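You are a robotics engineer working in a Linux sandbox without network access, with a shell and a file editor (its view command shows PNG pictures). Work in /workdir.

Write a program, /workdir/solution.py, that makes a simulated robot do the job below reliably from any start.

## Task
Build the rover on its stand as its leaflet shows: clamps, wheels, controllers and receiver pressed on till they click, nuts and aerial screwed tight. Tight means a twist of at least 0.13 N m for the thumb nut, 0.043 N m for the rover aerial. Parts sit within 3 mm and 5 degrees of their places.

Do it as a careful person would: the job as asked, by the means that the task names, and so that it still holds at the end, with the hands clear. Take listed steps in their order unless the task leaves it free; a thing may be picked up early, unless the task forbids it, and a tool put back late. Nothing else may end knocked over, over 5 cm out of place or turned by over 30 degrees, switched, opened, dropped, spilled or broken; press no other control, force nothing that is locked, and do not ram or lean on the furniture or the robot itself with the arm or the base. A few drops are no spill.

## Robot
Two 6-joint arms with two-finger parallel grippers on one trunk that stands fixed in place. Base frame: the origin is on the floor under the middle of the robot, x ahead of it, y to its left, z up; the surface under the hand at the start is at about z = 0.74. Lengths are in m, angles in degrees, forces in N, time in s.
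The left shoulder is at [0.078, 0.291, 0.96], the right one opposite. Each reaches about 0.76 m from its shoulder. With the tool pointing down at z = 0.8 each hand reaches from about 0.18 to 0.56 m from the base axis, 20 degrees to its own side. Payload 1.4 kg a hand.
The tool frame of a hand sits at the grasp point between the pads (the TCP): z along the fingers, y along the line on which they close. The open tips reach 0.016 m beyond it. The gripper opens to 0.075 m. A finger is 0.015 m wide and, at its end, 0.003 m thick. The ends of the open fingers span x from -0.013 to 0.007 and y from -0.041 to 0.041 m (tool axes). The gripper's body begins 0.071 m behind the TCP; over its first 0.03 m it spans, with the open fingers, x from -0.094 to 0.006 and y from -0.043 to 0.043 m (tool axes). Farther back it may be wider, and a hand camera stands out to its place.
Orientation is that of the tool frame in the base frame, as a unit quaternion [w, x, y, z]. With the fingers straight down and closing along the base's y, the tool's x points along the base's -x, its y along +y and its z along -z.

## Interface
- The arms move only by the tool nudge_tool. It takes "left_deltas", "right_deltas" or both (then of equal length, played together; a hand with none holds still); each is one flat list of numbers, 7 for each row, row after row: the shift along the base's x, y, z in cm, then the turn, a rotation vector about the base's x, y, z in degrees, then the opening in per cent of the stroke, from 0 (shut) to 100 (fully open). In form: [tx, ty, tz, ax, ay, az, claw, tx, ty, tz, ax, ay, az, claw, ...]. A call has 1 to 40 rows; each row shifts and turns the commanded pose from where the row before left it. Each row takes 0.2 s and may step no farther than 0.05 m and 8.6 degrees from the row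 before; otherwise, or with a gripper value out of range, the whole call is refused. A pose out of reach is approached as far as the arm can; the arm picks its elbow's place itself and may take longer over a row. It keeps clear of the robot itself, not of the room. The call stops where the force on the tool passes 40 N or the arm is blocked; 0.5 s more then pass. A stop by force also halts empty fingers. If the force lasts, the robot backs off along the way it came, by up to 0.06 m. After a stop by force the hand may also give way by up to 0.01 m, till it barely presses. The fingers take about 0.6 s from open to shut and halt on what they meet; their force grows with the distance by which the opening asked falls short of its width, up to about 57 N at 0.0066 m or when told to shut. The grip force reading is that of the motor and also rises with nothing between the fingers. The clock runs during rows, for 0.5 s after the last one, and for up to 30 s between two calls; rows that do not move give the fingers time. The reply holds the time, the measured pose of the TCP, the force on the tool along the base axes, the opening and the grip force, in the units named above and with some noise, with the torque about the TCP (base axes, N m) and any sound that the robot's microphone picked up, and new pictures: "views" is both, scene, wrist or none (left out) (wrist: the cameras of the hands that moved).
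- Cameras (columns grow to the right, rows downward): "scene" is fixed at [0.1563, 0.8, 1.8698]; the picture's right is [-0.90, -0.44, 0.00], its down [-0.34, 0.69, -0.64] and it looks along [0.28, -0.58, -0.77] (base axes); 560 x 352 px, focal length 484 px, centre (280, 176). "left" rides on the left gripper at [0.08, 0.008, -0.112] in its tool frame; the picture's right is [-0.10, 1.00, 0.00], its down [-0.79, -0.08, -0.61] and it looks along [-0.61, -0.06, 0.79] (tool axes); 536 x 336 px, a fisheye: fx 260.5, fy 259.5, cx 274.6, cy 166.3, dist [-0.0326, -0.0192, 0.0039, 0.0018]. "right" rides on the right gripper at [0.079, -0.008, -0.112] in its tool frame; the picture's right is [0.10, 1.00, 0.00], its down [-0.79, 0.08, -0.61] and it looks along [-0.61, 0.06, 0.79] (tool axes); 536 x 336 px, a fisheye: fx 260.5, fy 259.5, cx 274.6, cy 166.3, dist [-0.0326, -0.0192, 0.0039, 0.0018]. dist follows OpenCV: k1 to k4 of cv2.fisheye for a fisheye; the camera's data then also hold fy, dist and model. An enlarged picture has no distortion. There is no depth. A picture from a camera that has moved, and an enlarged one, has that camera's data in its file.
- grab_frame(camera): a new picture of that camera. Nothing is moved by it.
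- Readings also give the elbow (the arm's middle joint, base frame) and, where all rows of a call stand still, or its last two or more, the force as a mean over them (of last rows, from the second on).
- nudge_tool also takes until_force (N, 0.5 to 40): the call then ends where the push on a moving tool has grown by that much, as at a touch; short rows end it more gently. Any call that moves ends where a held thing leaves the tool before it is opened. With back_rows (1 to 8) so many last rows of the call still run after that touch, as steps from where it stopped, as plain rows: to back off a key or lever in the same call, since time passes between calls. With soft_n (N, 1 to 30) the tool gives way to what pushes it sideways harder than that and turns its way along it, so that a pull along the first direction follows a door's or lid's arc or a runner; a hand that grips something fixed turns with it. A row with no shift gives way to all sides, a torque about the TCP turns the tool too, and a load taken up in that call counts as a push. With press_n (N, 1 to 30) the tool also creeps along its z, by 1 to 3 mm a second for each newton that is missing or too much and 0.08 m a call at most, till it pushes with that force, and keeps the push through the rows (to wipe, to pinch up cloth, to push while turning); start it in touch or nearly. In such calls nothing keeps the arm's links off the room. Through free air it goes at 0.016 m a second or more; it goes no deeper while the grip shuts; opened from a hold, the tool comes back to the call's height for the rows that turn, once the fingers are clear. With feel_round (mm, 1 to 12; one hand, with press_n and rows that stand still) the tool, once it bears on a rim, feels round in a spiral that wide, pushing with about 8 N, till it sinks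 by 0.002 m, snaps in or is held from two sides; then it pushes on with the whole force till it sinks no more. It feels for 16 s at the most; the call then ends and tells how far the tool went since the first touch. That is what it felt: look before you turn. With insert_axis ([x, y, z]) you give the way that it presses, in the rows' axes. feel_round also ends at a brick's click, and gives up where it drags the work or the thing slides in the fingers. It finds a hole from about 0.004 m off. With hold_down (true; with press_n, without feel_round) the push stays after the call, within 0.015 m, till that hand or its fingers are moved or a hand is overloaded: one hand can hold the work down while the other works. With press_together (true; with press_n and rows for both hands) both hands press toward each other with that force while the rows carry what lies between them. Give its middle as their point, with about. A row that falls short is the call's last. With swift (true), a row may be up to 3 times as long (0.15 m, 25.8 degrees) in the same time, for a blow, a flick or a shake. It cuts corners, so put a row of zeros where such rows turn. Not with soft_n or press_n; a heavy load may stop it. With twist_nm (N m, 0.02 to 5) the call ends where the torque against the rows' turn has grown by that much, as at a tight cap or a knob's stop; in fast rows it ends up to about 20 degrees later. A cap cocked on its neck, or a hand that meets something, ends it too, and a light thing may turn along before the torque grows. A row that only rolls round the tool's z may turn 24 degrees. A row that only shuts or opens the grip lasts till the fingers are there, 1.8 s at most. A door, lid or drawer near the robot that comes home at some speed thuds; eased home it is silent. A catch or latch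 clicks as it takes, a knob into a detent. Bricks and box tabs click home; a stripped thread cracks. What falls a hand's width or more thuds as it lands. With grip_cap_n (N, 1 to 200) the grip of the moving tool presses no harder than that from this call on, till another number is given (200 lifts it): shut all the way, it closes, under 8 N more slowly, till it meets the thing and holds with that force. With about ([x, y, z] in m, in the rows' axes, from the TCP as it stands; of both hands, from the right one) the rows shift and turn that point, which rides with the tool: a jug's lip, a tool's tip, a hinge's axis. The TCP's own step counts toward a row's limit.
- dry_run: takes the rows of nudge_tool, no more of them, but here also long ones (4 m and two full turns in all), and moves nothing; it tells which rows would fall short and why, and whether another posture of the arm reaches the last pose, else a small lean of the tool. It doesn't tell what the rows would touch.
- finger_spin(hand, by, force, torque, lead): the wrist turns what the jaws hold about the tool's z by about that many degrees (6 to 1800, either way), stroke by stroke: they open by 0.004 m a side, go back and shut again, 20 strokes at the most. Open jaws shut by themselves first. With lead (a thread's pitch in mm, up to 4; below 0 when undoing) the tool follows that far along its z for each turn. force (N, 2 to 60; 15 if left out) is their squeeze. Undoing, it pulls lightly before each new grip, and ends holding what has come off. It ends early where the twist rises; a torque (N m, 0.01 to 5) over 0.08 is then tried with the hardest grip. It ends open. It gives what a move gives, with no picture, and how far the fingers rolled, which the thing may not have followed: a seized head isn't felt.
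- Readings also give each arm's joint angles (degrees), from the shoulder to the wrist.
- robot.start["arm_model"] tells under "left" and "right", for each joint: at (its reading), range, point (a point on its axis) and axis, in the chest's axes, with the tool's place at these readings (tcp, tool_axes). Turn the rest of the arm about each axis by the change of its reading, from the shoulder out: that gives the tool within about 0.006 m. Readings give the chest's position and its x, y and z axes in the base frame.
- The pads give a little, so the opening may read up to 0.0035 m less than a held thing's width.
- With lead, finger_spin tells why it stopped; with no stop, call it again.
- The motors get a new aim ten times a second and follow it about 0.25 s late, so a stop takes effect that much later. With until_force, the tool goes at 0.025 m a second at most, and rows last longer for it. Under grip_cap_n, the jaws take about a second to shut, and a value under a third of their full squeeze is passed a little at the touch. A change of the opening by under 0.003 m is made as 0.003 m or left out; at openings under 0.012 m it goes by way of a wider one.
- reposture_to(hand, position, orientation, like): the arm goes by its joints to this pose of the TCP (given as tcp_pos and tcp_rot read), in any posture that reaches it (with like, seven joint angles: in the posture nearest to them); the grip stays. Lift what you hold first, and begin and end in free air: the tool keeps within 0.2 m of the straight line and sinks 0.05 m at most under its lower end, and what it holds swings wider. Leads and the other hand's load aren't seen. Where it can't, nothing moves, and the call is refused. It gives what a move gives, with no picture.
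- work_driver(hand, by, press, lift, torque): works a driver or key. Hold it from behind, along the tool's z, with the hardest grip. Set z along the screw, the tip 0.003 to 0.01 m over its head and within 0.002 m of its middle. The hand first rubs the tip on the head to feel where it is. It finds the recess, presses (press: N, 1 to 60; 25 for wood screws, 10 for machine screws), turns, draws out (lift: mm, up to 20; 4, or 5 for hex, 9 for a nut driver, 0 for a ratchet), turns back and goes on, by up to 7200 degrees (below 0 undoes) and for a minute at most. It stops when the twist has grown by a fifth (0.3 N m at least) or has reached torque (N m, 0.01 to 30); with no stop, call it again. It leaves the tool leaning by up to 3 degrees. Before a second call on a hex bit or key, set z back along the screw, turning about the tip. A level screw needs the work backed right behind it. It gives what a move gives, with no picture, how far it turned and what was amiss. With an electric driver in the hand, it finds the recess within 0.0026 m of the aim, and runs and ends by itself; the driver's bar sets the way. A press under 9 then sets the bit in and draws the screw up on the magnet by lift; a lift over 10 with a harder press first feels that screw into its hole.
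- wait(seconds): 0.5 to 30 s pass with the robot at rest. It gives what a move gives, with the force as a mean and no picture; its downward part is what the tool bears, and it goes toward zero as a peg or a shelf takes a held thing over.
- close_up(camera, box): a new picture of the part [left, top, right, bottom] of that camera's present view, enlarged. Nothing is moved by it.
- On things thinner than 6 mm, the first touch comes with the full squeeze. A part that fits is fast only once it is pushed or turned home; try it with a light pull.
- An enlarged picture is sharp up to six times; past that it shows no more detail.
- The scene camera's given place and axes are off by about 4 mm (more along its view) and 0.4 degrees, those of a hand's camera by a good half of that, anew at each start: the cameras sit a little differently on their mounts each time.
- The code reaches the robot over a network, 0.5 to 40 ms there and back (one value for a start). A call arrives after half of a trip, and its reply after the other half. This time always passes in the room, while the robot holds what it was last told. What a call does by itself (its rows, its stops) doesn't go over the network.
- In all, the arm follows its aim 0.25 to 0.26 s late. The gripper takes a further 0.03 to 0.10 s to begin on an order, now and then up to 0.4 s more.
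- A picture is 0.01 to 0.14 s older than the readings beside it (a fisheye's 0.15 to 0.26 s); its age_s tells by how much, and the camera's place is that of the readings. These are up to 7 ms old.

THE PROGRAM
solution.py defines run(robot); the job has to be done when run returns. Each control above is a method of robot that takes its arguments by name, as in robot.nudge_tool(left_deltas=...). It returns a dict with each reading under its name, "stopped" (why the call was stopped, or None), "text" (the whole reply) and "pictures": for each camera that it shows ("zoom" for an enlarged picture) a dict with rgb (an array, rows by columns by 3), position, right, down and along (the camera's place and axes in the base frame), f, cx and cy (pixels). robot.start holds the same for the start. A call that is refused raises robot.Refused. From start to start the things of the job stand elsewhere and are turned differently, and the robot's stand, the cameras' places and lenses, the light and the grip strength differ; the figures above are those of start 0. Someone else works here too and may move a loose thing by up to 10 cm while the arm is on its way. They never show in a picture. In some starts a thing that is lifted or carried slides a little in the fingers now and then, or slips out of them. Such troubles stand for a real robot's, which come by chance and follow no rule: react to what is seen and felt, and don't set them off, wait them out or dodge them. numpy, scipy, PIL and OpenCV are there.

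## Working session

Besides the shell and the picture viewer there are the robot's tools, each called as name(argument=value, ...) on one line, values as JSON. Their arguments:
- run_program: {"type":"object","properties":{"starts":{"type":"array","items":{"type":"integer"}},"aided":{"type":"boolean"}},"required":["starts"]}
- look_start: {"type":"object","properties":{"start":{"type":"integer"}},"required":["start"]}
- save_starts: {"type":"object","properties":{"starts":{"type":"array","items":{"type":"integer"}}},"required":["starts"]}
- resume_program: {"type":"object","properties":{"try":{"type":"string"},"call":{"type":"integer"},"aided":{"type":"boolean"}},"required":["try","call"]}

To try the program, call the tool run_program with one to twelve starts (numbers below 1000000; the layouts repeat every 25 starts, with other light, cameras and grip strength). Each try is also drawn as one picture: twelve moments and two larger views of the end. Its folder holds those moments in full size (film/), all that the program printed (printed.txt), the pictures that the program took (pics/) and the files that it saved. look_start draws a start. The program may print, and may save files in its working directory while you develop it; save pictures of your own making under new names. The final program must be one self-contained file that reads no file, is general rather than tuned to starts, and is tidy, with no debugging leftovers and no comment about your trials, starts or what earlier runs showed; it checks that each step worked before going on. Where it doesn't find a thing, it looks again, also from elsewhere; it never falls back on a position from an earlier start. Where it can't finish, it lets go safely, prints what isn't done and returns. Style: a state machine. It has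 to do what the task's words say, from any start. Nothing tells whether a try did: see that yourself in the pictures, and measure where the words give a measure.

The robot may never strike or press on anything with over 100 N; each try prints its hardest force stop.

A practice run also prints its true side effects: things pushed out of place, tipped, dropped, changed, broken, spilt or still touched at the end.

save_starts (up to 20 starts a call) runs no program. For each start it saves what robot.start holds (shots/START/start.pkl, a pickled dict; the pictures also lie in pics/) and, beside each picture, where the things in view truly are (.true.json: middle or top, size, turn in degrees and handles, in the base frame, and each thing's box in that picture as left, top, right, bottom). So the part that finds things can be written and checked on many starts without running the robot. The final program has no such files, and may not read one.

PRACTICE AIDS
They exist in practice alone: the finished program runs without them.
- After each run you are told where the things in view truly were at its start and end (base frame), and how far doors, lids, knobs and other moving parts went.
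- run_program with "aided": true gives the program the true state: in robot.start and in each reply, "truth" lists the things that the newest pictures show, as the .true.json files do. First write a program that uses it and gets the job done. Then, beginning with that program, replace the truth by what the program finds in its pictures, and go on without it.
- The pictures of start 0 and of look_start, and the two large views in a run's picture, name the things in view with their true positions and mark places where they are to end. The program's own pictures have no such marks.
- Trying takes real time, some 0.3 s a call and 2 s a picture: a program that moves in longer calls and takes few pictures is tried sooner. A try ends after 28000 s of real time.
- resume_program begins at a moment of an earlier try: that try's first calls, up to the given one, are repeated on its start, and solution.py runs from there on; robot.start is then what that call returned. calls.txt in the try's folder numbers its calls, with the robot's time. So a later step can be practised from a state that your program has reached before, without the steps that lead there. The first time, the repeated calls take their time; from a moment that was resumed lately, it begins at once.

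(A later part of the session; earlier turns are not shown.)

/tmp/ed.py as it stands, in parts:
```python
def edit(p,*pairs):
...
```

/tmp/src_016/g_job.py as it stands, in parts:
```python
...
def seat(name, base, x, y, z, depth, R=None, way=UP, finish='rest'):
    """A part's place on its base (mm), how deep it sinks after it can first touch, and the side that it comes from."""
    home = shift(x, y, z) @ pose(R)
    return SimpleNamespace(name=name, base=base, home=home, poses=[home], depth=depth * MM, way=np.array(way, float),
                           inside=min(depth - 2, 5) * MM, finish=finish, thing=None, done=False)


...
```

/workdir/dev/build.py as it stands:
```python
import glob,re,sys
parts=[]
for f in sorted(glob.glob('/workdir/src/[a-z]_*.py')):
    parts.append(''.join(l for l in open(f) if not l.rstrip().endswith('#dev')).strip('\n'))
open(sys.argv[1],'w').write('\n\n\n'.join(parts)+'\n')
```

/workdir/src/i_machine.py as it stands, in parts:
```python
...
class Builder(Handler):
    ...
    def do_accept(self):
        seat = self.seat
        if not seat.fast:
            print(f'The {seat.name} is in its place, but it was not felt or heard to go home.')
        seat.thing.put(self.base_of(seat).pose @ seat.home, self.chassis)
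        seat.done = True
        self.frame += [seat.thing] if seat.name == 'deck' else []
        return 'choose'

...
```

```bash
cd /workdir; python dev/build.py /tmp/clean.py; sed -n 1,310p /tmp/clean.py
```

```text
"""Builds the rover on its stand, step by step as its leaflet shows.

The arms read their own pose some degrees off, so everything is guided by sight: solid models of the parts
are fitted to the edges in enlarged pictures, and each sight of the chassis improves the arms' calibration.
Poses are 4 x 4 matrices in metres; angles are in degrees; the models are written in millimetres.
"""
import contextlib
import functools
import itertools
from types import SimpleNamespace

import cv2
import numpy as np
from scipy.spatial import cKDTree
from scipy.spatial.transform import Rotation

MM = 0.001
UP = np.array([0.0, 0.0, 1.0])
TABLE = 0.74
STAND = 0.0325
SIDE = {'left': 1, 'right': -1}


# ---------------------------------------------------------------- poses

def rx(a):
    c, s = np.cos(np.radians(a)), np.sin(np.radians(a))
    return np.array([[1, 0, 0], [0, c, -s], [0, s, c]])


def ry(a):
    c, s = np.cos(np.radians(a)), np.sin(np.radians(a))
    return np.array([[c, 0, s], [0, 1, 0], [-s, 0, c]])


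def rz(a):
    c, s = np.cos(np.radians(a)), np.sin(np.radians(a))
    return np.array([[c, -s, 0], [s, c, 0], [0, 0, 1]])


def pose(R=None, p=(0, 0, 0)):
    M = np.eye(4)
    M[:3, 3] = p
    if R is not None:
        M[:3, :3] = R
    return M


def shift(x=0.0, y=0.0, z=0.0):
    """A pure shift, given in millimetres."""
    return pose(None, np.array([x, y, z]) * MM)


def nudged(M, step):
    """A pose, or a stack of poses, shifted along the base's axes."""
    M = M.copy()
    M[..., :3, 3] += step
    return M


def inv(M):
    return pose(M[:3, :3].T, -M[:3, :3].T @ M[:3, 3])


def move(M, points):
    return points @ M[:3, :3].T + M[:3, 3]


def turn_vector(R):
    return np.degrees(Rotation.from_matrix(R).as_rotvec())


def turn_matrix(v):
    return cv2.Rodrigues(np.radians(np.asarray(v, float)))[0]


def small_pose(x):
    """The pose of six numbers: a turn in degrees and a shift in millimetres."""
    return pose(turn_matrix(x[:3]), np.asarray(x[3:]) * MM)


def six_numbers(M):
    return np.r_[turn_vector(M[:3, :3]), M[:3, 3] / MM]


def carry_over(M):
    """Takes the six numbers of a small motion from the frame M to the frame that M is given in."""
    R = M[:3, :3]
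    return np.block([[R, np.zeros((3, 3))], [np.cross(M[:3, 3] / MM, R.T).T * np.pi / 180, R]])


def doubt(sigmas, frame=np.eye(4)):
    """The covariance of six independent errors that are given in the axes of frame."""
    A = carry_over(frame) * np.asarray(sigmas, float)
    return A @ A.T


def level(M):
    """The frame at M's origin with the base's axes, as seen from M."""
    return inv(M) @ pose(None, M[:3, 3])


def square_to(v):
    """Two unit vectors at right angles to v and to each other."""
    return np.linalg.svd(v[None])[2][1:]


def heading(v):
    return np.degrees(np.arctan2(v[1], v[0]))


def wrap(a):
    return (a + 180) % 360 - 180


def tool_axes(yaw, lean, side=0.0):
    """Fingers down and camera behind, leaned outward about the closing line, then sideways, then turned."""
    return rz(yaw) @ ry(-lean) @ rx(side) @ np.diag([-1.0, 1.0, -1.0])


# ---------------------------------------------------------------- the arm's kinematics

UPPER, FORE, ELBOW_STEP, WRIST, HAND, CRANK = 0.264, 0.245, 0.06, 0.074, 0.1657, 0.044
LOW = np.array([-75.0, -88, 22, -88, 2, -118])
HIGH = np.array([75.0, 118, 150, 88, 178, 118])


def shoulder(hand):
    return np.array([0.06, 0.3 * SIDE[hand], 0.96])


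def links(hand, q):
    """The frames after each joint, and last the TCP."""
    s = SIDE[hand]
    steps = [pose(rz(-s * q[0]), shoulder(hand)), pose(ry(q[1]), (0.02, 0, 0)), pose(ry(q[2]), (0, 0, UPPER)),
             pose(ry(q[3]), (-ELBOW_STEP, 0, FORE)), pose(rx(-s * (q[4] - 90)), (0, 0, WRIST)), pose(rz(-s * q[5])),
             pose(None, (CRANK, 0, HAND))]
    return list(itertools.accumulate(steps, np.matmul))


def forward(hand, q):
    return links(hand, q)[-1]


def inverse(hand, M, least_elbow=0.0):
    """The joint angles for a TCP pose, or for a stack of them. Out of reach, the elbow comes out as straight as it may."""
    s, x, z = SIDE[hand], M[..., :3, 0].T, M[..., :3, 2].T
    w = (M[..., :3, 3] - shoulder(hand)).T - HAND * z - CRANK * x
    yaw = np.arctan2(w[1], w[0])
    (x_out, x_side), (z_out, z_side) = ((np.cos(yaw) * v[0] + np.sin(yaw) * v[1],
                                         np.cos(yaw) * v[1] - np.sin(yaw) * v[0]) for v in (x, z))
    pitch, swing = np.arctan2(z_out, z[2]) % (2 * np.pi), np.arcsin(np.clip(z_side, -1, 1))
    roll = np.arctan2(np.cos(swing) * x_side - np.sin(swing) * (np.sin(pitch) * x_out + np.cos(pitch) * x[2]),
                      np.cos(pitch) * x_out - np.sin(pitch) * x[2])
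    out, up = np.hypot(w[0], w[1]) - 0.02 - WRIST * np.sin(pitch), w[2] - WRIST * np.cos(pitch)
    fore, kink = np.hypot(FORE, ELBOW_STEP), np.arctan2(ELBOW_STEP, FORE)
    bend = np.arccos(np.clip((out ** 2 + up ** 2 - UPPER ** 2 - fore ** 2) / (2 * UPPER * fore), -1, 1))
    bend = np.maximum(bend, np.radians(least_elbow) - kink)
    lift = np.arctan2(out, up) - np.arctan2(fore * np.sin(bend), UPPER + fore * np.cos(bend))
    elbow = bend + kink
    return np.degrees([-s * yaw, lift, elbow, pitch - lift - elbow, np.pi / 2 + s * swing, -s * roll]).T


def reachable(hand, M):
    """The pose nearest to M that the joints' ranges allow; a little of the tool's direction is given up before its place."""
    nearest = M
    for attempt in range(5):
        P = forward(hand, np.clip(inverse(hand, pose(nearest[:3, :3], M[:3, 3]), LOW[2]), LOW, HIGH))
        if attempt and np.linalg.norm((P - M)[:3, :3]) > 0.2:
            break
        nearest = P
    return nearest


def joint_motions(hand, q, frame):
    """For each joint (a column), the six numbers of the motion that one degree gives, in the axes of frame."""
    s, back = -SIDE[hand], inv(frame)
    return np.array([sign * carry_over(back @ link)[:, axis]
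                     for link, axis, sign in zip(links(hand, q), (2, 1, 1, 1, 0, 2), (s, 1, 1, 1, s, s))]).T


# ---------------------------------------------------------------- solid models

class Solid:
    """A convex body between two matching polygons. An unseen one only hides and blocks."""

    def __init__(self, lower, upper, paint, seen=True):
        lower, upper = np.array(lower, float) * MM, np.array(upper, float) * MM
        n = len(lower)
        i = np.arange(n)
        j = (i + 1) % n
        self.corners = np.vstack([lower, upper])
        self.centre = self.corners.mean(0)
        self.radius = np.linalg.norm(self.corners - self.centre, axis=1).max()
        caps = [np.cross(p - p.mean(0), p[j] - p.mean(0)).sum(0) for p in (lower, upper)]
        normals = np.vstack([caps, np.cross(upper[j] - lower, upper - lower[j])])
        normals /= np.linalg.norm(normals, axis=1)[:, None]
        anchors = np.vstack([lower[0], upper[0], lower])
        self.normals = normals * np.sign(((anchors - self.centre) * normals).sum(1))[:, None]
        self.offsets = (anchors * self.normals).sum(1)
        self.edges = np.vstack([np.c_[i, j, 0 * i, 2 + i], np.c_[n + i, n + j, 0 * i + 1, 2 + i],
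                                np.c_[j, n + j, 2 + i, 2 + j]])
        self.sharp = (normals[self.edges[:, 2]] * normals[self.edges[:, 3]]).sum(1) ** 2 < 0.72
        self.paint, self.seen = paint, seen

    def moved(self, M):
        return Solid(*np.split(move(M, self.corners) / MM, 2), self.paint, self.seen)


def span(half, at=0.0):
    return at - half, at + half


def taper(lower, upper, zs, paint, seen=True):
    """A body between two upright rectangles, each given as (xs, ys)."""
    rings = [[(xs[0], ys[0], z), (xs[1], ys[0], z), (xs[1], ys[1], z), (xs[0], ys[1], z)]
             for (xs, ys), z in zip((lower, upper), zs)]
    return Solid(*rings, paint, seen)


def box(xs, ys, zs, paint, seen=True):
    return taper((xs, ys), (xs, ys), zs, paint, seen)


def rod(radii, zs, paint, x=0.0, sides=24, seen=True):
    a = np.arange(sides) * 2 * np.pi / sides
    rings = [np.c_[x + r * np.cos(a), r * np.sin(a), 0 * a + z] for r, z in zip(np.broadcast_to(radii, 2), zs)]
    return Solid(*rings, paint, seen)


def fence(x, inner, outer, zs, paint, y=0.0):
    return ([box(span(outer[0], x), (y + s * inner[1], y + s * outer[1]), zs, paint) for s in (-1, 1)]
            + [box((x + s * inner[0], x + s * outer[0]), span(outer[1], y), zs, paint) for s in (-1, 1)])


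AXLE, POST, POST_TOP, STUD_TOP, SOCKET_TOP = 62.1, 43.55, 33.2, 44.9, 20.35
WALL_INSIDE, WALL_TOP = 49.3, 15.6
DECK_FLOOR, MAST, MAST_FOOT, MAST_TOP = 3.0, 73.1, 8.2, 14.7
CONTROLLER_X, RECEIVER_X, TYRE = 15.95, -71.45, 27.7


def chassis_model():
    solids = [box(span(91.8), span(52.07), (-2.6, 0), 'dark'), box((-92, -88.3), span(51.9), (0, 6.4), 'orange'),
              *fence(0, (35.5, 18), (37.7, 20.2), (0, 5.4), 'dark')]
    for s in (-1, 1):
        wall = (s * WALL_INSIDE, s * 52.07)
        solids += [box(span(AXLE - 4.6), wall, (0, WALL_TOP), 'dark'),
                   *fence(s * AXLE, (7.46, 3.1), (10.04, 6.04), (0, SOCKET_TOP), 'dark'),
                   rod(4.55, (0, POST_TOP), 'brass', s * POST, 6),
                   rod(2.5, (POST_TOP, STUD_TOP - 1.5), 'steel', s * POST),
                   rod((2.5, 1.5), (STUD_TOP - 1.5, STUD_TOP), 'steel', s * POST),
                   box(span(25.9), (s * 52.7, s * 59.9), (-32.5, 4.7), 'wood'),
                   box((s * 92.2, s * 98.4), span(16.9), (-32.5, 4.7), 'wood')]
        for e in (-1, 1):
            solids += [box((e * (AXLE + 4.6), e * 88), wall, (0, WALL_TOP), 'dark'),
                       box(span(4.6, e * AXLE), wall, (0, 5), 'dark')]
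            solids += [box((e * AXLE + k * 10.43, e * AXLE + k * 13), (s * 6.5, s * WALL_INSIDE), (0, 7), 'dark')
                       for k in (-1, 1)]
    return solids


MODELS = {
    'chassis': chassis_model(),
    'motor': [rod((9, 10), (-28.5, -27.5), 'black'), rod(10, (-27.5, -24.7), 'black'), rod(10, (-24.7, -19.6), 'steel'),
              rod(10, (-19.6, -9.7), 'red'), rod(10, (-9.7, -3.6), 'steel'),
              box(span(9.7), span(9.7), (-3.6, 12.85), 'brass'), rod(3.5, (12.85, 18.1), 'brass'),
              rod(2.5, (18.1, 27), 'steel'), rod((2.5, 1.5), (27, 28.5), 'steel')],
    'clamp': [box(span(37.6), span(8), (0, 8.8), 'orange'), box(span(3), span(7), (-10.7, 0), 'orange'),
              taper((span(1.85), span(5.85)), (span(3), span(7)), (-11.9, -10.7), 'orange')],
    'wheel': [rod(TYRE, span(7.95), 'black', sides=48), rod(19.6, span(9.9), 'yellow', sides=36),
              rod(2.6, (-9.92, -5), 'hole'), *[rod((26.8, 25.85), (s * 7.95, s * 9.88), 'black', sides=48) for s in (-1, 1)]],
    'battery': [box(span(35.15), span(17.5), (0, 18.85), 'blue')],
    'deck': [box(span(88), span(26), (0, DECK_FLOOR), 'blue'),
             *[box(span(88), (s * 23.7, s * 26), (DECK_FLOOR, 9.5), 'blue') for s in (-1, 1)],
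             *[s for x in (CONTROLLER_X, -CONTROLLER_X) for s in fence(x, (11.35, 15.85), (13.6, 18.1), (DECK_FLOOR, 7.3), 'blue')],
             *fence(RECEIVER_X, (10.85, 17.3), (13.05, 19.55), (DECK_FLOOR, 7.3), 'blue'),
             *[rod(3, (0.01, DECK_FLOOR + 0.01), 'hole', s * POST) for s in (-1, 1)],
             rod(6.5, (DECK_FLOOR, MAST_FOOT), 'brass', MAST, 6), rod(2.5, (MAST_FOOT, MAST_TOP - 1.5), 'steel', MAST),
             rod((2.5, 1.5), (MAST_TOP - 1.5, MAST_TOP), 'steel', MAST)],
    'nut': [rod(9.92, (3.2, 13.1), 'red'), rod(6.2, (0, 3.2), 'red'), rod(2.8, (1, 13.12), 'hole')],
    'controller': [box(span(15.45), span(10.75), (0, 7.4), 'red'), box(span(13.45), span(9.8), (7.4, 8.7), 'steel'),
                   *[box(span(0.47, 3.71 * k), span(9.8), (8.7, 16.1), 'steel') for k in np.arange(-3.5, 4)]],
    'receiver': [box(span(17.1), span(11), (0, 13.7), 'dark'), box((-15.1, 6.05), span(9.1), (13.7, 13.72), 'white')],
    'aerial': [rod(6.3, (0, 28.7), 'black'), rod((6.3, 4.25), (28.7, 34.2), 'black'), rod((4.25, 3.5), (34.2, 77.6), 'black'),
               rod((3.5, 2.35), (77.6, 80), 'black')],
    'holder': [box(span(21.8), span(21.8), (0, 3.3), 'wood'), *fence(0, (8.3, 8.3), (13.4, 13.4), (3.3, 13.7), 'wood')],
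    'rack': [box((-33, 139), span(48), (0, 5), 'wood'), *fence(73, (8.3, 4.4), (15, 11), (5, 16.7), 'wood'),
             rod(2.2, (5, 14), 'wood', 122, 8),
             *[s for y in (-26, 26) for s in fence(0, (22, 11.5), (25.5, 15), (5, 10), 'wood', y)]],
}
CONTENTS = {'rack': [('wheel', pose(rx(-90), (0, y * MM, 33 * MM))) for y in (-26, 26)],
            'holder': [('aerial', shift(z=3.3))]}

FINGER = [((-5.6, 6), (0, 2.8), 16), ((-22, 6), (0, 6.4), -5.5), ((-40.5, 6), (0.85, 15.8), -30),
          ((-94, 6), (3, 27), -70)]
PALM = [box((-100, 6.5), span(45), (-102, -70), 'finger', False),
        box((-100, -14), span(30), (-200, -102), 'finger', False),
        box((-14, 80), span(14), (-136, -124), 'finger', False),
        box(span(14, 84), span(22), (-132, -104), 'finger', False)]
PALM_CORNERS = np.vstack([s.corners for s in PALM])


@functools.lru_cache(64)
def fingers(width, paint='finger'):
    """The two fingers in the tool's frame, at an opening given in metres."""
    sides = [[((xs, [s * (y + width / MM / 2) for y in ys]), z) for xs, ys, z in FINGER] for s in (-1, 1)]
    return [taper(a[0], b[0], (a[1], b[1]), paint, b[1] > -40) for rings in sides for a, b in zip(rings, rings[1:])]


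# ---------------------------------------------------------------- seeing
```

```bash
cd /workdir; sed -n 600,1080p /tmp/clean.py
```

```text
    best = max((snap(view, solids, M, guess, covariance, others, reaches) for _, M in finds[:5]), key=Fit.merit)
    return max([best, snap(view, solids, best.pose, guess, covariance, others)], key=Fit.merit)


# ---------------------------------------------------------------- the arms and their calibration

STROKE = 0.075
PLAY = 0.11
HOME = np.array([0, 10, 90, 80, 90, 0.0])
LAG = np.array([0.11, 0.33, 0.16, 0.13, 0.14, 0.14])
STIFFNESS = np.array([1.4, 1.4, 1.4, 0.175, 0.175, 0.175])
MOST_LAG, MOST_FORCE, MOST_ROWS = 21, 34, 200
ELBOW_ROOM, ELBOW_STEADY = 30, 55
TRUNK_RADIUS, WRIST_RADIUS, FOREARM_RADIUS = 0.222, 0.065, 0.05
PEDESTAL_FRONT, PEDESTAL_TOP = 0.19, 0.85
BENCH_WIDTH, CLUTTER_HEIGHT = 1.08, 0.05
PRESSES = (5, 12, 18, 24, 28, 32)
SLANTS = np.array([r * rz(a)[:2, 0] for r in np.arange(0, 0.36, 0.025) for a in range(0, 360, 15)])


class Trouble(Exception):
    """A step did not come off as planned."""


def steps_between(A, B, length, angle):
    """Poses on the straight way from A to B, at most that many metres and degrees apart."""
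    way, turn = B[:3, 3] - A[:3, 3], turn_vector(B[:3, :3] @ A[:3, :3].T)
    n = int(max(np.linalg.norm(way) / length, np.linalg.norm(turn) / angle)) + 1
    return [pose(turn_matrix(turn * k / n) @ A[:3, :3], A[:3, 3] + way * k / n) for k in range(1, n + 1)]


def gap(A, B):
    """The turn (degrees) and the shift (millimetres) from A to B, along the base's axes."""
    return np.r_[turn_vector(B[:3, :3] @ A[:3, :3].T), (B[:3, 3] - A[:3, 3]) / MM]


def beyond(M, x):
    """The pose whose gap from M is x."""
    return pose(turn_matrix(x[:3]) @ M[:3, :3], M[:3, 3] + x[3:] * MM)


class Arm:
    """One arm. 'read' and 'aim' are poses as the robot counts them; all others are true poses."""

    def __init__(self, hand, robot):
        self.hand, self.robot = hand, robot
        self.calibration, self.play, self.yaw = Calibration(hand), 0.0, None
        self.claw, self.load, self.sag, self.clicked, self.popped = 100.0, None, np.zeros(3), False, False
        self.lens = {k: robot.start['pictures'][hand][k] for k in ('f', 'cx', 'cy')}
        self.update(robot.start)
        self.aim, self.adrift, self.rows = self.read, False, 0
        self.other, self.tried, self.wall = None, [], -0.56
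        self.mount = inv(self.read) @ camera_pose(robot.start['pictures'][hand])

    def update(self, reply):
        w, x, y, z = reply[self.hand + '_tcp_rot']
        self.read = pose(Rotation.from_quat([x, y, z, w]).as_matrix(), reply[self.hand + '_tcp_pos'])
        self.q = np.delete(np.array(reply[self.hand + '_joint angles'], float), 2)
        self.width = reply[self.hand + '_grip_width']
        self.force = np.array(reply.get(self.hand + '_mean force', reply[self.hand + '_wrist_force']), float)
        self.torque = np.array(reply[self.hand + '_torque'], float)
        yaw = inverse(self.hand, self.read)[0]
        self.play = float(np.clip(self.play - (yaw - (self.yaw or yaw)), -PLAY, PLAY))
        self.yaw = yaw

    @property
    def pose(self):
        return self.calibration.tool(self)

    def joints(self, M, least_elbow=0.0):
        """The joint readings at which the tool truly stands at a pose, or at each of a stack of poses."""
        base, tool = self.calibration.ends()
        return inverse(self.hand, inv(base) @ M @ inv(tool), least_elbow) - self.calibration.offsets(self.play)

    def at(self, q):
        base, tool = self.calibration.ends()
        return base @ forward(self.hand, q + self.calibration.offsets(self.play)) @ tool

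    def wall_gap(self, M):
        """How far hand and wrist keep from the wall on the robot's right, at a pose or at a stack of poses."""
        wrist = -M[..., 1, :3] @ (CRANK, 0, HAND) - WRIST_RADIUS
        return M[..., 1, 3] + np.minimum((M[..., 1, :3] @ PALM_CORNERS.T).min(-1), wrist) - self.wall

    def clutter_gap(self, M):
        """How far the hand's body keeps from the things that stand on the robot's left, beyond the work area."""
        corners = M[..., :3, :3] @ PALM_CORNERS.T + M[..., :3, 3:]
        return np.maximum(self.wall + BENCH_WIDTH - corners[..., 1, :], corners[..., 2, :] - TABLE - CLUTTER_HEIGHT).min(-1)

    def room(self, M, elbow=ELBOW_ROOM):
        """How many degrees the joints keep from their ends at a pose, or at a stack of poses; below 0 is out of reach.
        Every three millimetres that the arm keeps from the robot's body and from the room count as a degree."""
        q = self.joints(M)
        yaw, pitch = np.radians(-SIDE[self.hand] * q[..., 0]), np.radians(q[..., 1:4].sum(-1))
        x, y, z = np.moveaxis(M[..., :3, 3] - M[..., :3, :3] @ (CRANK, 0, HAND), -1, 0)
        back = WRIST * np.sin(pitch).clip(0)
        x, y, z = x - back * np.cos(yaw), y - back * np.sin(yaw), z - WRIST * np.cos(pitch)
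        gaps = [np.hypot(x, y) - TRUNK_RADIUS, self.wall_gap(M), self.clutter_gap(M),
                np.hypot(np.maximum(x - PEDESTAL_FRONT, 0), np.maximum(z - PEDESTAL_TOP, 0)) - FOREARM_RADIUS]
        return np.min([np.minimum(q - LOW, HIGH - q).min(-1), q[..., 2] + min(self.calibration.x[2], 0) - elbow,
                       np.min(gaps, axis=0) / (3 * MM)], axis=0)

    def strain(self, T, room):
        """The cost of tool poses: it grows near the ends of the arm's reach, and near poses that this step has tried."""
        apart = [((T - M)[..., :3, :] / (0.3, 0.3, 0.3, 0.015)) ** 2 for M in self.tried]
        return 1.5 * np.exp(-np.abs(room) / 8) + sum(2 * np.exp(-d.sum((-1, -2))) for d in apart)

    def restate_aim(self):
        """Gives the robot the aim outright: its own creeps away over many rows, and jumps when a call ends early."""
        x, y, z, w = Rotation.from_matrix(self.aim[:3, :3]).as_quat().tolist()
        self.adrift, self.rows = False, 0
        with contextlib.suppress(self.robot.Refused):
            self.update(self.robot.reposture_to(hand=self.hand, position=self.aim[:3, 3].tolist(), orientation=[w, x, y, z],
                                                like=np.insert(inverse(self.hand, self.aim), 2, 0).tolist()))

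    def send(self, aims, still=0, **options):
        """Plays aims as rows, then stands still; returns why the call ended early, if it did."""
        if self.adrift:
            self.restate_aim()
        rows = []
        for M in aims:
            for way in steps_between(self.aim, M, 0.048, 8.4):
                for step in steps_between(self.aim, reachable(self.hand, way), 0.049, 8.5):
                    x = gap(self.aim, step)
                    rows.append([*(x[3:] / 10), *x[:3], self.claw])
                    self.aim = step
        rows += [[0, 0, 0, 0, 0, 0, self.claw]] * still
        self.rows += len(rows)
        for i in range(0, len(rows), 40):
            deltas = {self.hand + '_deltas': [float(v) for row in rows[i:i + 40] for v in row]}
            reply = self.robot.nudge_tool(**deltas, **options)
            self.update(reply)
            self.clicked |= any(word in str(reply.get('heard')) for word in ('snap', 'click'))
            self.popped |= 'pop' in str(reply.get('heard'))
            stopped = reply['stopped'] or ('out of reach' in reply['text'] or self.q[2] < 12) and 'fell short'
            if stopped:
                self.aim, self.adrift, self.other.adrift = reachable(self.hand, self.read), True, True
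                return stopped
        return None

    def led(self, poses):
        """Aims for a way through poses, with each joint led by as much as its friction holds it back."""
        q = self.joints(np.array([self.pose, *poses]), ELBOW_ROOM - 3)
        ways = np.diff(q, axis=0)
        return [nudged(forward(self.hand, a), self.sag) for a in q[1:] + LAG * np.tanh(ways * len(ways) / 0.08)]

    def follow(self, poses, still=1):
        stopped = self.send(self.led(poses), still)
        if stopped and 'left the tool' in stopped and not self.load:
            stopped = self.send(self.led(poses[np.argmin([np.abs(gap(self.pose, M)).sum() for M in poses]):]), still)
        if stopped:
            self.tried.append(poses[-1])
            raise Trouble(f'the {self.hand} arm {stopped}')

    def line(self, M, step=0.012, still=1):
        self.follow(steps_between(self.pose, M, step, 400 * step), still)

    def come_to_rest(self):
        """Stretched far out, an arm goes on moving after its call has ended; this waits until it stands."""
        for _ in range(4 if self.q[2] < ELBOW_STEADY else 0):
            before = self.read
            self.send([], 1)
            if np.abs(gap(before, self.read)[3:]).max() < 1:
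                break

    def allow_for(self, miss):
        self.sag = np.clip(self.sag + 0.4 * miss, -2.5 * MM, 2.5 * MM)

    def settle(self, M, slack, point=np.eye(4), tries=3):
        """Goes to M anew until a frame on the tool rests within slack (millimetres along the base's axes) of its place."""
        for _ in range(tries):
            self.come_to_rest()
            miss = (M @ point - self.pose @ point)[:3, 3]
            if (np.abs(miss) < np.array(slack) * MM).all():
                break
            self.allow_for(miss)
            self.line(M, still=0)

    def motions(self, M, point):
        """How each joint moves a point on the tool, which stands at M."""
        at = inv(self.calibration.ends()[0]) @ pose(None, point)
        return joint_motions(self.hand, self.joints(M) + self.calibration.offsets(self.play), at)

    def pushing(self, M, force, point, twist=0.0):
        """The aim that makes the soft joints, held at M, press with force (N) at point and twist about the vertical."""
        motions = self.motions(M, point)
        torques = motions[3:].T @ np.asarray(force, float) * MM * 180 / np.pi + motions[2] * twist
        return forward(self.hand, self.joints(M) + torques / STIFFNESS)

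    def straightest(self, M, push, point, force):
        """A force with that part along push, slanted no more than is needed to keep the wrist's lag behind its aim
        moderate and the aim within the joints' ranges; and the share by which it still goes beyond that."""
        motions = self.motions(M, point)
        forces = force * (push + SLANTS @ square_to(push))
        bends = forces @ motions[3:] * MM * 180 / np.pi / STIFFNESS
        q = self.joints(M) + bends
        shares = np.max([np.linalg.norm(bends @ motions[:3].T, axis=1) / MOST_LAG, np.linalg.norm(forces, axis=1) / MOST_FORCE,
                         1 + np.maximum(LOW - q, q - HIGH).max(1).clip(0) / 6], axis=0)
        return forces[shares.argmin()], shares.min() - 1

    def lean_on(self, M, force, point, steps=2, still=1):
        """Leans, held at the tool pose M, with a force at a point."""
        way = gap(self.aim, self.pushing(M, force, point))
        return self.send([beyond(self.aim, way * k / steps) for k in range(1, steps + 1)], still)

    def press(self, M, push, point, forces=PRESSES):
        """Presses at a point along the direction push, ever harder, until something clicks. Each press eases off
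        within its call, since an arm that ends a call far behind its aim counts as blocked."""
        light = forces[0] * push
        self.lean_on(M, light, point)
        for force, excess in (self.straightest(M, push, point, f) for f in forces[1:]):
            if self.clicked or excess > 0.7 or np.linalg.norm(np.cross(gap(M, self.pose)[3:], push)) > 7:
                break
            if self.send([self.pushing(M, light + k * (force - light), point) for k in (0.25, 0.5, 0.7, 0.85, 1, 1, 1, 0.6, 0.25, 0)]):
                break
        self.lean_on(M, 0.5 * push, point, steps=3)

    def open_to(self, width, still=2, **options):
        self.claw = float(np.clip(100 * width / STROKE, 0, 100))
        self.send([], still, **options)

    def look(self, centre, radius):
        """An enlarged picture of the ball of that radius round a point."""
        self.come_to_rest()
        p = move(inv(self.pose @ self.calibration.mount @ self.mount), np.asarray(centre, float))
        angle, half = np.arctan2(np.hypot(p[0], p[1]), p[2]), self.lens['f'] * np.arctan(radius / np.linalg.norm(p))
        uv = self.lens['f'] * angle * (1 - 0.04 * angle ** 2) * p[:2] / (np.hypot(p[0], p[1]) + 1e-9)
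        half = np.clip(half, 42, 166)
        uv = np.clip(uv + (self.lens['cx'], self.lens['cy']), half, np.array([536, 336]) - half)
        reply = self.robot.close_up(camera=self.hand, box=[int(v) for v in (*(uv - half), *(uv + half))])
        view = view_of(reply['pictures']['zoom'])
        view.arm, view.q, view.play, view.read, view.width = self, self.q, self.play, self.read, self.width
        view.local = inv(self.read) @ view.pose
        view.pose, view.tool = self.calibration.camera(view), inv(self.calibration.mount @ view.local)
        return view


class Calibration:
    """What one arm misreads: six joint offsets, its base's pose, a turn of its camera and a shift of its tool."""

    def __init__(self, hand):
        self.hand, self.sights, self.x, self.camera_shift = hand, [], np.zeros(18), np.zeros(3)
        self.pivot, hidden = pose(None, forward(hand, HOME)[:3, 3]), np.eye(18)
        hidden[9:12, :6] = -joint_motions(hand, HOME, self.pivot)[3:]
        spread = hidden * [1, 0.8, 0.8, 3.5, 2.5, 3, 0.7, 0.7, 0.05, 10, 10, 5, 0.25, 0.25, 0.25, 1, 1, 2]
        self.covariance = spread @ spread.T
        self.prior = np.linalg.inv(self.covariance)

    def offsets(self, play):
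        return self.x[:6] + np.r_[play, np.zeros(5)]

    def ends(self):
        """The errors of base and tool, as motions."""
        return self.pivot @ small_pose(self.x[6:12]) @ inv(self.pivot), shift(*self.x[15:])

    @property
    def mount(self):
        """The camera's error, as a motion in the tool's frame."""
        return pose(turn_matrix(self.x[12:15])) @ pose(None, self.camera_shift)

    def tool(self, state):
        """The true pose that goes with a reading."""
        base, tool = self.ends()
        return base @ forward(self.hand, state.q + self.offsets(state.play)) @ inv(forward(self.hand, state.q)) @ state.read @ tool

    def camera(self, view):
        return self.tool(view) @ self.mount @ view.local

    def slopes(self, view, frame):
        """How a thing at frame seems to move in the view for each number, and the noise that no number explains."""
        tool = inv(frame) @ self.tool(view)
        J = -np.c_[joint_motions(self.hand, view.q + self.offsets(view.play), inv(self.ends()[0]) @ frame),
                   carry_over(inv(frame) @ self.pivot), carry_over(tool)]
        return J, 0.003 * np.outer(J[:, 0], J[:, 0]) + doubt([0.06, 0.06, 0.06, 0.3, 0.3, 0.3], tool)

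    def doubt(self, view, frame):
        """The covariance of where the view shows a thing that stands at frame."""
        J, noise = self.slopes(view, frame)
        return J @ self.covariance @ J.T + noise

    def add(self, view, frame, fit):
        """Learns from the sight of a thing whose place is known."""
        sight = SimpleNamespace(q=view.q, play=view.play, read=view.read, local=view.local, frame=frame, pose=fit.pose,
                                covariance=np.linalg.inv(fit.information + 1e-3 * np.eye(6)))
        self.sights = self.sights[:8] + self.sights[8:][-14:] + [sight]
        for _ in range(3 if len(self.sights) < 8 else 1):
            information, pull = self.prior.copy(), -self.prior @ self.x
            for sight in self.sights:
                J, noise = self.slopes(sight, sight.frame)
                miss = six_numbers(inv(sight.frame) @ self.camera(sight) @ sight.pose)
                noise = noise + sight.covariance
                odd = miss @ np.linalg.solve(noise + J @ self.covariance @ J.T, miss)
                weight = np.linalg.inv(noise) / max(1.0, odd / 15)
                information += J.T @ weight @ J
                pull += J.T @ weight @ miss
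            self.covariance = np.linalg.inv(information)
            self.x = self.x + self.covariance @ pull


# ---------------------------------------------------------------- finding things on the table

def kind(count, signs, rests=((np.eye(3), 0),), period=360):
    """How many there are, their signs (a paint, its middle in mm, its area in mm2), the ways they lie, their symmetry."""
    return SimpleNamespace(count=count, signs=signs, rests=[shift(z=z) @ pose(R) for R, z in rests], period=period)


KINDS = {
    'chassis': kind(1, [('orange', (-90, 0, 4), 100, 1500), ('dark', (0, 0, 5), 9000, 40000)], [(None, STAND / MM)]),
    'rack': kind(2, [('wood', (62, 0, 5), 5000, 26000)]),
    'holder': kind(1, [('wood', (0, 0, 5), 500, 3500)], period=90),
    'deck': kind(1, [('blue', (0, 0, 4), 3500, 16000)]),
    'battery': kind(1, [('blue', (0, 0, 12), 900, 5500)], period=180),
    'clamp': kind(2, [('orange', (0, 0, 3), 250, 2400)], [(rx(90), 8)]),
    'motor': kind(4, [('red', (0, 0, -14.6), 50, 600)], [(ry(90), 9.9)]),
    'nut': kind(2, [('red', (0, 0, 7), 120, 900)], period=10),
    'controller': kind(2, [('red', (0, 0, 5), 50, 1500), ('any', (0, 0, 8), 200, 2400)], period=180),
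    'receiver': kind(1, [('dark', (0, 0, 7), 200, 2000), ('any', (0, 0, 7), 300, 2400)]),
    'wheel': kind(4, [('yellow', (0, 0, 0), 200, 2500)], [(rx(-90), 27.6)]),
    'aerial': kind(1, [('black', (0, 0, 30), 300, 2500)], [(None, 0), (ry(90), 6.3)]),
}
ALIKE_BOTH_WAYS = ('clamp', 'deck', 'receiver', 'wheel')
WORK_AREA = np.array([[0.19, -0.78], [0.84, 0.56]])


def surface(solids, spacing=2.5 * MM):
    """Points along all edges of the solids, and more sparsely over their ends."""
    points = []
    for s in solids:
        ends = list(s.corners[s.edges[:, :2]])
        for ring in np.split(s.corners, 2):
            lines = [(ring[0], ring[1], ring[3], ring[2])] if len(ring) == 4 else []
            for a, b, c, d in lines:
                n = int(np.linalg.norm(b - a) / (3 * spacing)) + 2
                ends += list(zip(np.linspace(a, b, n)[1:-1], np.linspace(c, d, n)[1:-1]))
        points += [np.linspace(a, b, int(np.linalg.norm(b - a) / spacing) + 2) for a, b in ends]
    points = np.vstack(points)
    return points[np.unique(np.round(points / (0.5 * spacing)), axis=0, return_index=True)[1]]


SURFACES = {name: surface(solids) for name, solids in MODELS.items()}


class Thing:
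    """A thing that lies loose (on the table or in its home, in one of its rests), or rides on a parent: the chassis or
    an arm. Its spread (mm) tells how well its place is known, its evidence how sure it is which way round it lies."""

    def __init__(self, name, M, merit=0.0, rest=None):
        self.name, self.local, self.parent, self.merit, self.rest = name, M, None, merit, rest
        self.home, self.gripped, self.spread = None, None, 8.0
        self.evidence = 0.0 if name in ALIKE_BOTH_WAYS else np.inf

    @property
    def pose(self):
        return self.local if self.parent is None else self.parent.pose @ self.local

    @property
    def solids(self):
        return MODELS[self.name]

    @property
    def doubtful(self):
        return self.merit < 0.45 and self.spread > 5 and not self.home

    def put(self, M, parent=None):
        self.parent, self.local = parent, M if parent is None else inv(parent.pose) @ M


def with_contents(name):
    return MODELS[name] + [s.moved(M) for inner, M in CONTENTS.get(name, []) for s in MODELS[inner]]


def stretch(point):
    """How far a point lies from the nearer shoulder, as seen from above."""
    return min(np.linalg.norm(point[:2] - shoulder(hand)[:2]) for hand in SIDE)


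def within_reach(point):
    return stretch(point) < 0.8 and (point[:2] > WORK_AREA[0]).all() and (point[:2] < WORK_AREA[1]).all()


def blobs(view, paint, height, areas, others):
    """The places on the table of the patches of a paint that have the right size and belong to nothing known."""
    mask = (view.busy() if paint == 'any' else view.paints()[PAINTS.index(paint)] > 0.5).astype(np.uint8)
    for solids, M in others:
        for s in solids:
            corners = move(M, s.corners)
            if corners[:, 2].min() > 0.01 and s.paint != 'wood':
                cv2.fillConvexPoly(mask, cv2.convexHull(np.round(view.pixel(corners)).astype(np.int32)), 0)
    scale = view.f * MM / np.linalg.norm(view.ground(view.size / 2, height) - view.pose[:3, 3])
    brush = np.ones((int(2 * scale) * 2 + 1,) * 2, np.uint8)
    mask = cv2.morphologyEx(mask, cv2.MORPH_CLOSE, brush)
    if paint in ('any', 'black', 'dark'):
        mask = cv2.morphologyEx(mask, cv2.MORPH_OPEN, brush)
    _, _, stats, middles = cv2.connectedComponentsWithStats(mask)
    for pixels, uv in zip(stats[1:, 4], middles[1:]):
        point, right, below = view.ground(uv + [(0, 0), (1, 0), (0, 1)], height)
        area = pixels * abs(np.cross(right - point, below - point)[2]) / MM ** 2
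        if areas[0] < area < areas[1] and within_reach(point):
            yield point


def likelihood(view, solids, fit, others):
    """How surely a fit shows the thing (0 to 1), going by its edges, its paints and how much of it is in sight."""
    shown = len(patches(view, solids, fit.pose, others)[1]) / max(len(patches(view, solids, fit.pose)[1]), 1)
    paint = max(paint_match(view, solids, fit.pose, others), 0.6 * fit.found ** 2)
    return fit.found * paint * min(1.0, 0.3 + 1.4 * shown)


def recognise(view, name, rest, spot, point, others):
    """The best pose of a kind of thing that lies with its spot at point, and the merit of the fit."""
    sort, solids, back = KINDS[name], with_contents(name), inv(view.pose)
    size = np.linalg.norm(SURFACES[name] - spot, axis=1).max()
    scale = view.f / move(back, point)[2]
    reach = (0.009 + 0.2 * size) * scale
    view = view.crop(view.pixel(move(back, point)), reach + (size + 0.03) * scale)
    cell, finds = int(np.clip(round(size * scale / 20), 1, 4)), []
    for yaw in np.arange(0, sort.period, 10 if size > 0.05 else 15):
        M = pose(rz(yaw)) @ rest
        M[:3, 3] = point - M[:3, :3] @ spot
        edges, faces = outline(view, solids, back @ M, others, 100), patches(view, solids, back @ M, others, 70)
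        if len(edges[0]) >= 12:
            step, score = slide(view, back @ M, edges, faces, cell, reach)
            M[:3, 3] += view.ground(view.pixel(move(back, point)) + step, point[2]) - point
            finds.append((score, M))
    best = (np.eye(4), 0.0)
    for _, M in sorted(finds, key=lambda f: -f[0])[:3]:
        fit = snap(view, solids, back @ M, back @ M, doubt([0.5, 0.5, 8, 6, 6, 0.5], level(M)), others,
                   (3 * cell + 2, 2 * cell + 2, cell + 2, 3, 3, 2, 2))
        best = max(best, (view.pose @ fit.pose, likelihood(view, solids, fit, others)), key=lambda b: b[1])
    return best


def overlap(one, two):
    """Whether two things would stand in each other. A part that is plainly seen may lie partly under the chassis."""
    if 'rack' in (one.name, two.name):
        return False
    small, large = sorted((one, two), key=lambda t: np.ptp(SURFACES[t.name], axis=0).prod())
    points, shape = move(inv(large.pose) @ small.pose, SURFACES[small.name]), SURFACES[large.name]
    share = np.mean(((points > shape.min(0) - MM) & (points < shape.max(0) + MM)).all(1))
    return share > (0.6 if large.name == 'chassis' and small.merit > 0.5 else 0.12)


def detect(view, names, known, others, credible):
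    """The credible things of these kinds that a view shows beside the known ones, best first; others may hide them."""
    finds, things = [], []
    for name in names:
        for (paint, spot, *areas), rest in itertools.product(KINDS[name].signs, KINDS[name].rests):
            spot = np.array(spot) * MM
            finds += [Thing(name, *recognise(view, name, rest, spot, point, others), rest)
                      for point in blobs(view, paint, TABLE + move(rest, spot)[2], areas, others)]
    for thing in sorted(finds, key=lambda t: -t.merit):
        wanted = sum(t.name == thing.name for t in known + things) < KINDS[thing.name].count
        if wanted and credible(thing) and not any(overlap(thing, t) for t in known + things):
            things.append(thing)
    return things


def overview(robot):
    """The work area as the scene camera sees it, pieced together from enlarged pictures."""
    whole = view_of(robot.start['pictures']['scene'])
    corners = np.array([(x, y, TABLE) for x in WORK_AREA[:, 0] for y in WORK_AREA[:, 1]])
    corners = move(inv(whole.pose), corners)
    uv = whole.pixel(corners)
    low, high = np.maximum(uv.min(0), 0).astype(int), np.minimum(uv.max(0), whole.size).astype(int)
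    zoom = corners[:, 2].mean() / whole.f / (0.9 * MM)
    tile, area = (whole.size / zoom).astype(int), cv2.convexHull(uv.astype(np.float32))
    centre = (whole.centre - low) * zoom
    size = tuple(int(v) for v in (high - low) * zoom)
    rgb = np.zeros(size[::-1] + (3,), np.uint8)
    starts = [np.linspace(a, b - t, int((b - a - t) / (t - 4)) + 2).astype(int) for a, b, t in zip(low, high, tile)]
    for corner in itertools.product(*starts):
        frame = (corner + tile * np.array([(0, 0), (1, 0), (1, 1), (0, 1)])).astype(np.float32)
        if cv2.intersectConvexConvex(area, frame)[0] > 0.05 * np.prod(tile):
            picture = robot.close_up(camera='scene', box=[int(v) for v in (*frame[0], *frame[2])])['pictures']['zoom']
            k = whole.f * zoom / picture['f']
            warp = np.array([[k, 0, centre[0] - k * picture['cx']], [0, k, centre[1] - k * picture['cy']]])
            cv2.warpAffine(np.ascontiguousarray(picture['rgb']), warp, size, rgb, borderMode=cv2.BORDER_TRANSPARENT)
    return View(rgb, whole.f * zoom, centre, whole.pose)


# ---------------------------------------------------------------- grips and where the hand fits
```

```bash
cd /workdir/dev; cat > /tmp/e2.py <<'EOF'
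from ed import edit
edit('i_machine.py',
("""        if not seat.fast:
            print(f'The {seat.name} is in its place, but it was not felt or heard to go home.')
""","""        print(f'The {seat.name} is in its place' + ('.' if seat.fast else ', but it was not felt or heard to go home.'))
"""))
EOF
PYTHONPATH=. python /tmp/e2.py; cd /workdir; python dev/build.py solution.py; python -c "import solution; print('ok')"; grep -nE "say\(|trace\(|keep\(|checkpoint|#dev|open\(|import " solution.py; python -m pyflakes solution.py 2>&1 | head; awk 'length>140' solution.py | wc -l; wc -l solution.py; cp solution.py /tmp/solution_B.py; rm -rf /tmp/src_038; cp -r src /tmp/src_038; df -h /workdir | tail -1
```

```text
ok
7:import contextlib
8:import functools
9:import itertools
10:from types import SimpleNamespace
12:import cv2
13:import numpy as np
14:from scipy.spatial import cKDTree
15:from scipy.spatial.transform import Rotation
python3.13: No module named pyflakes
0
2560 solution.py
/dev/vda        252G   40G   42G  49% /
```

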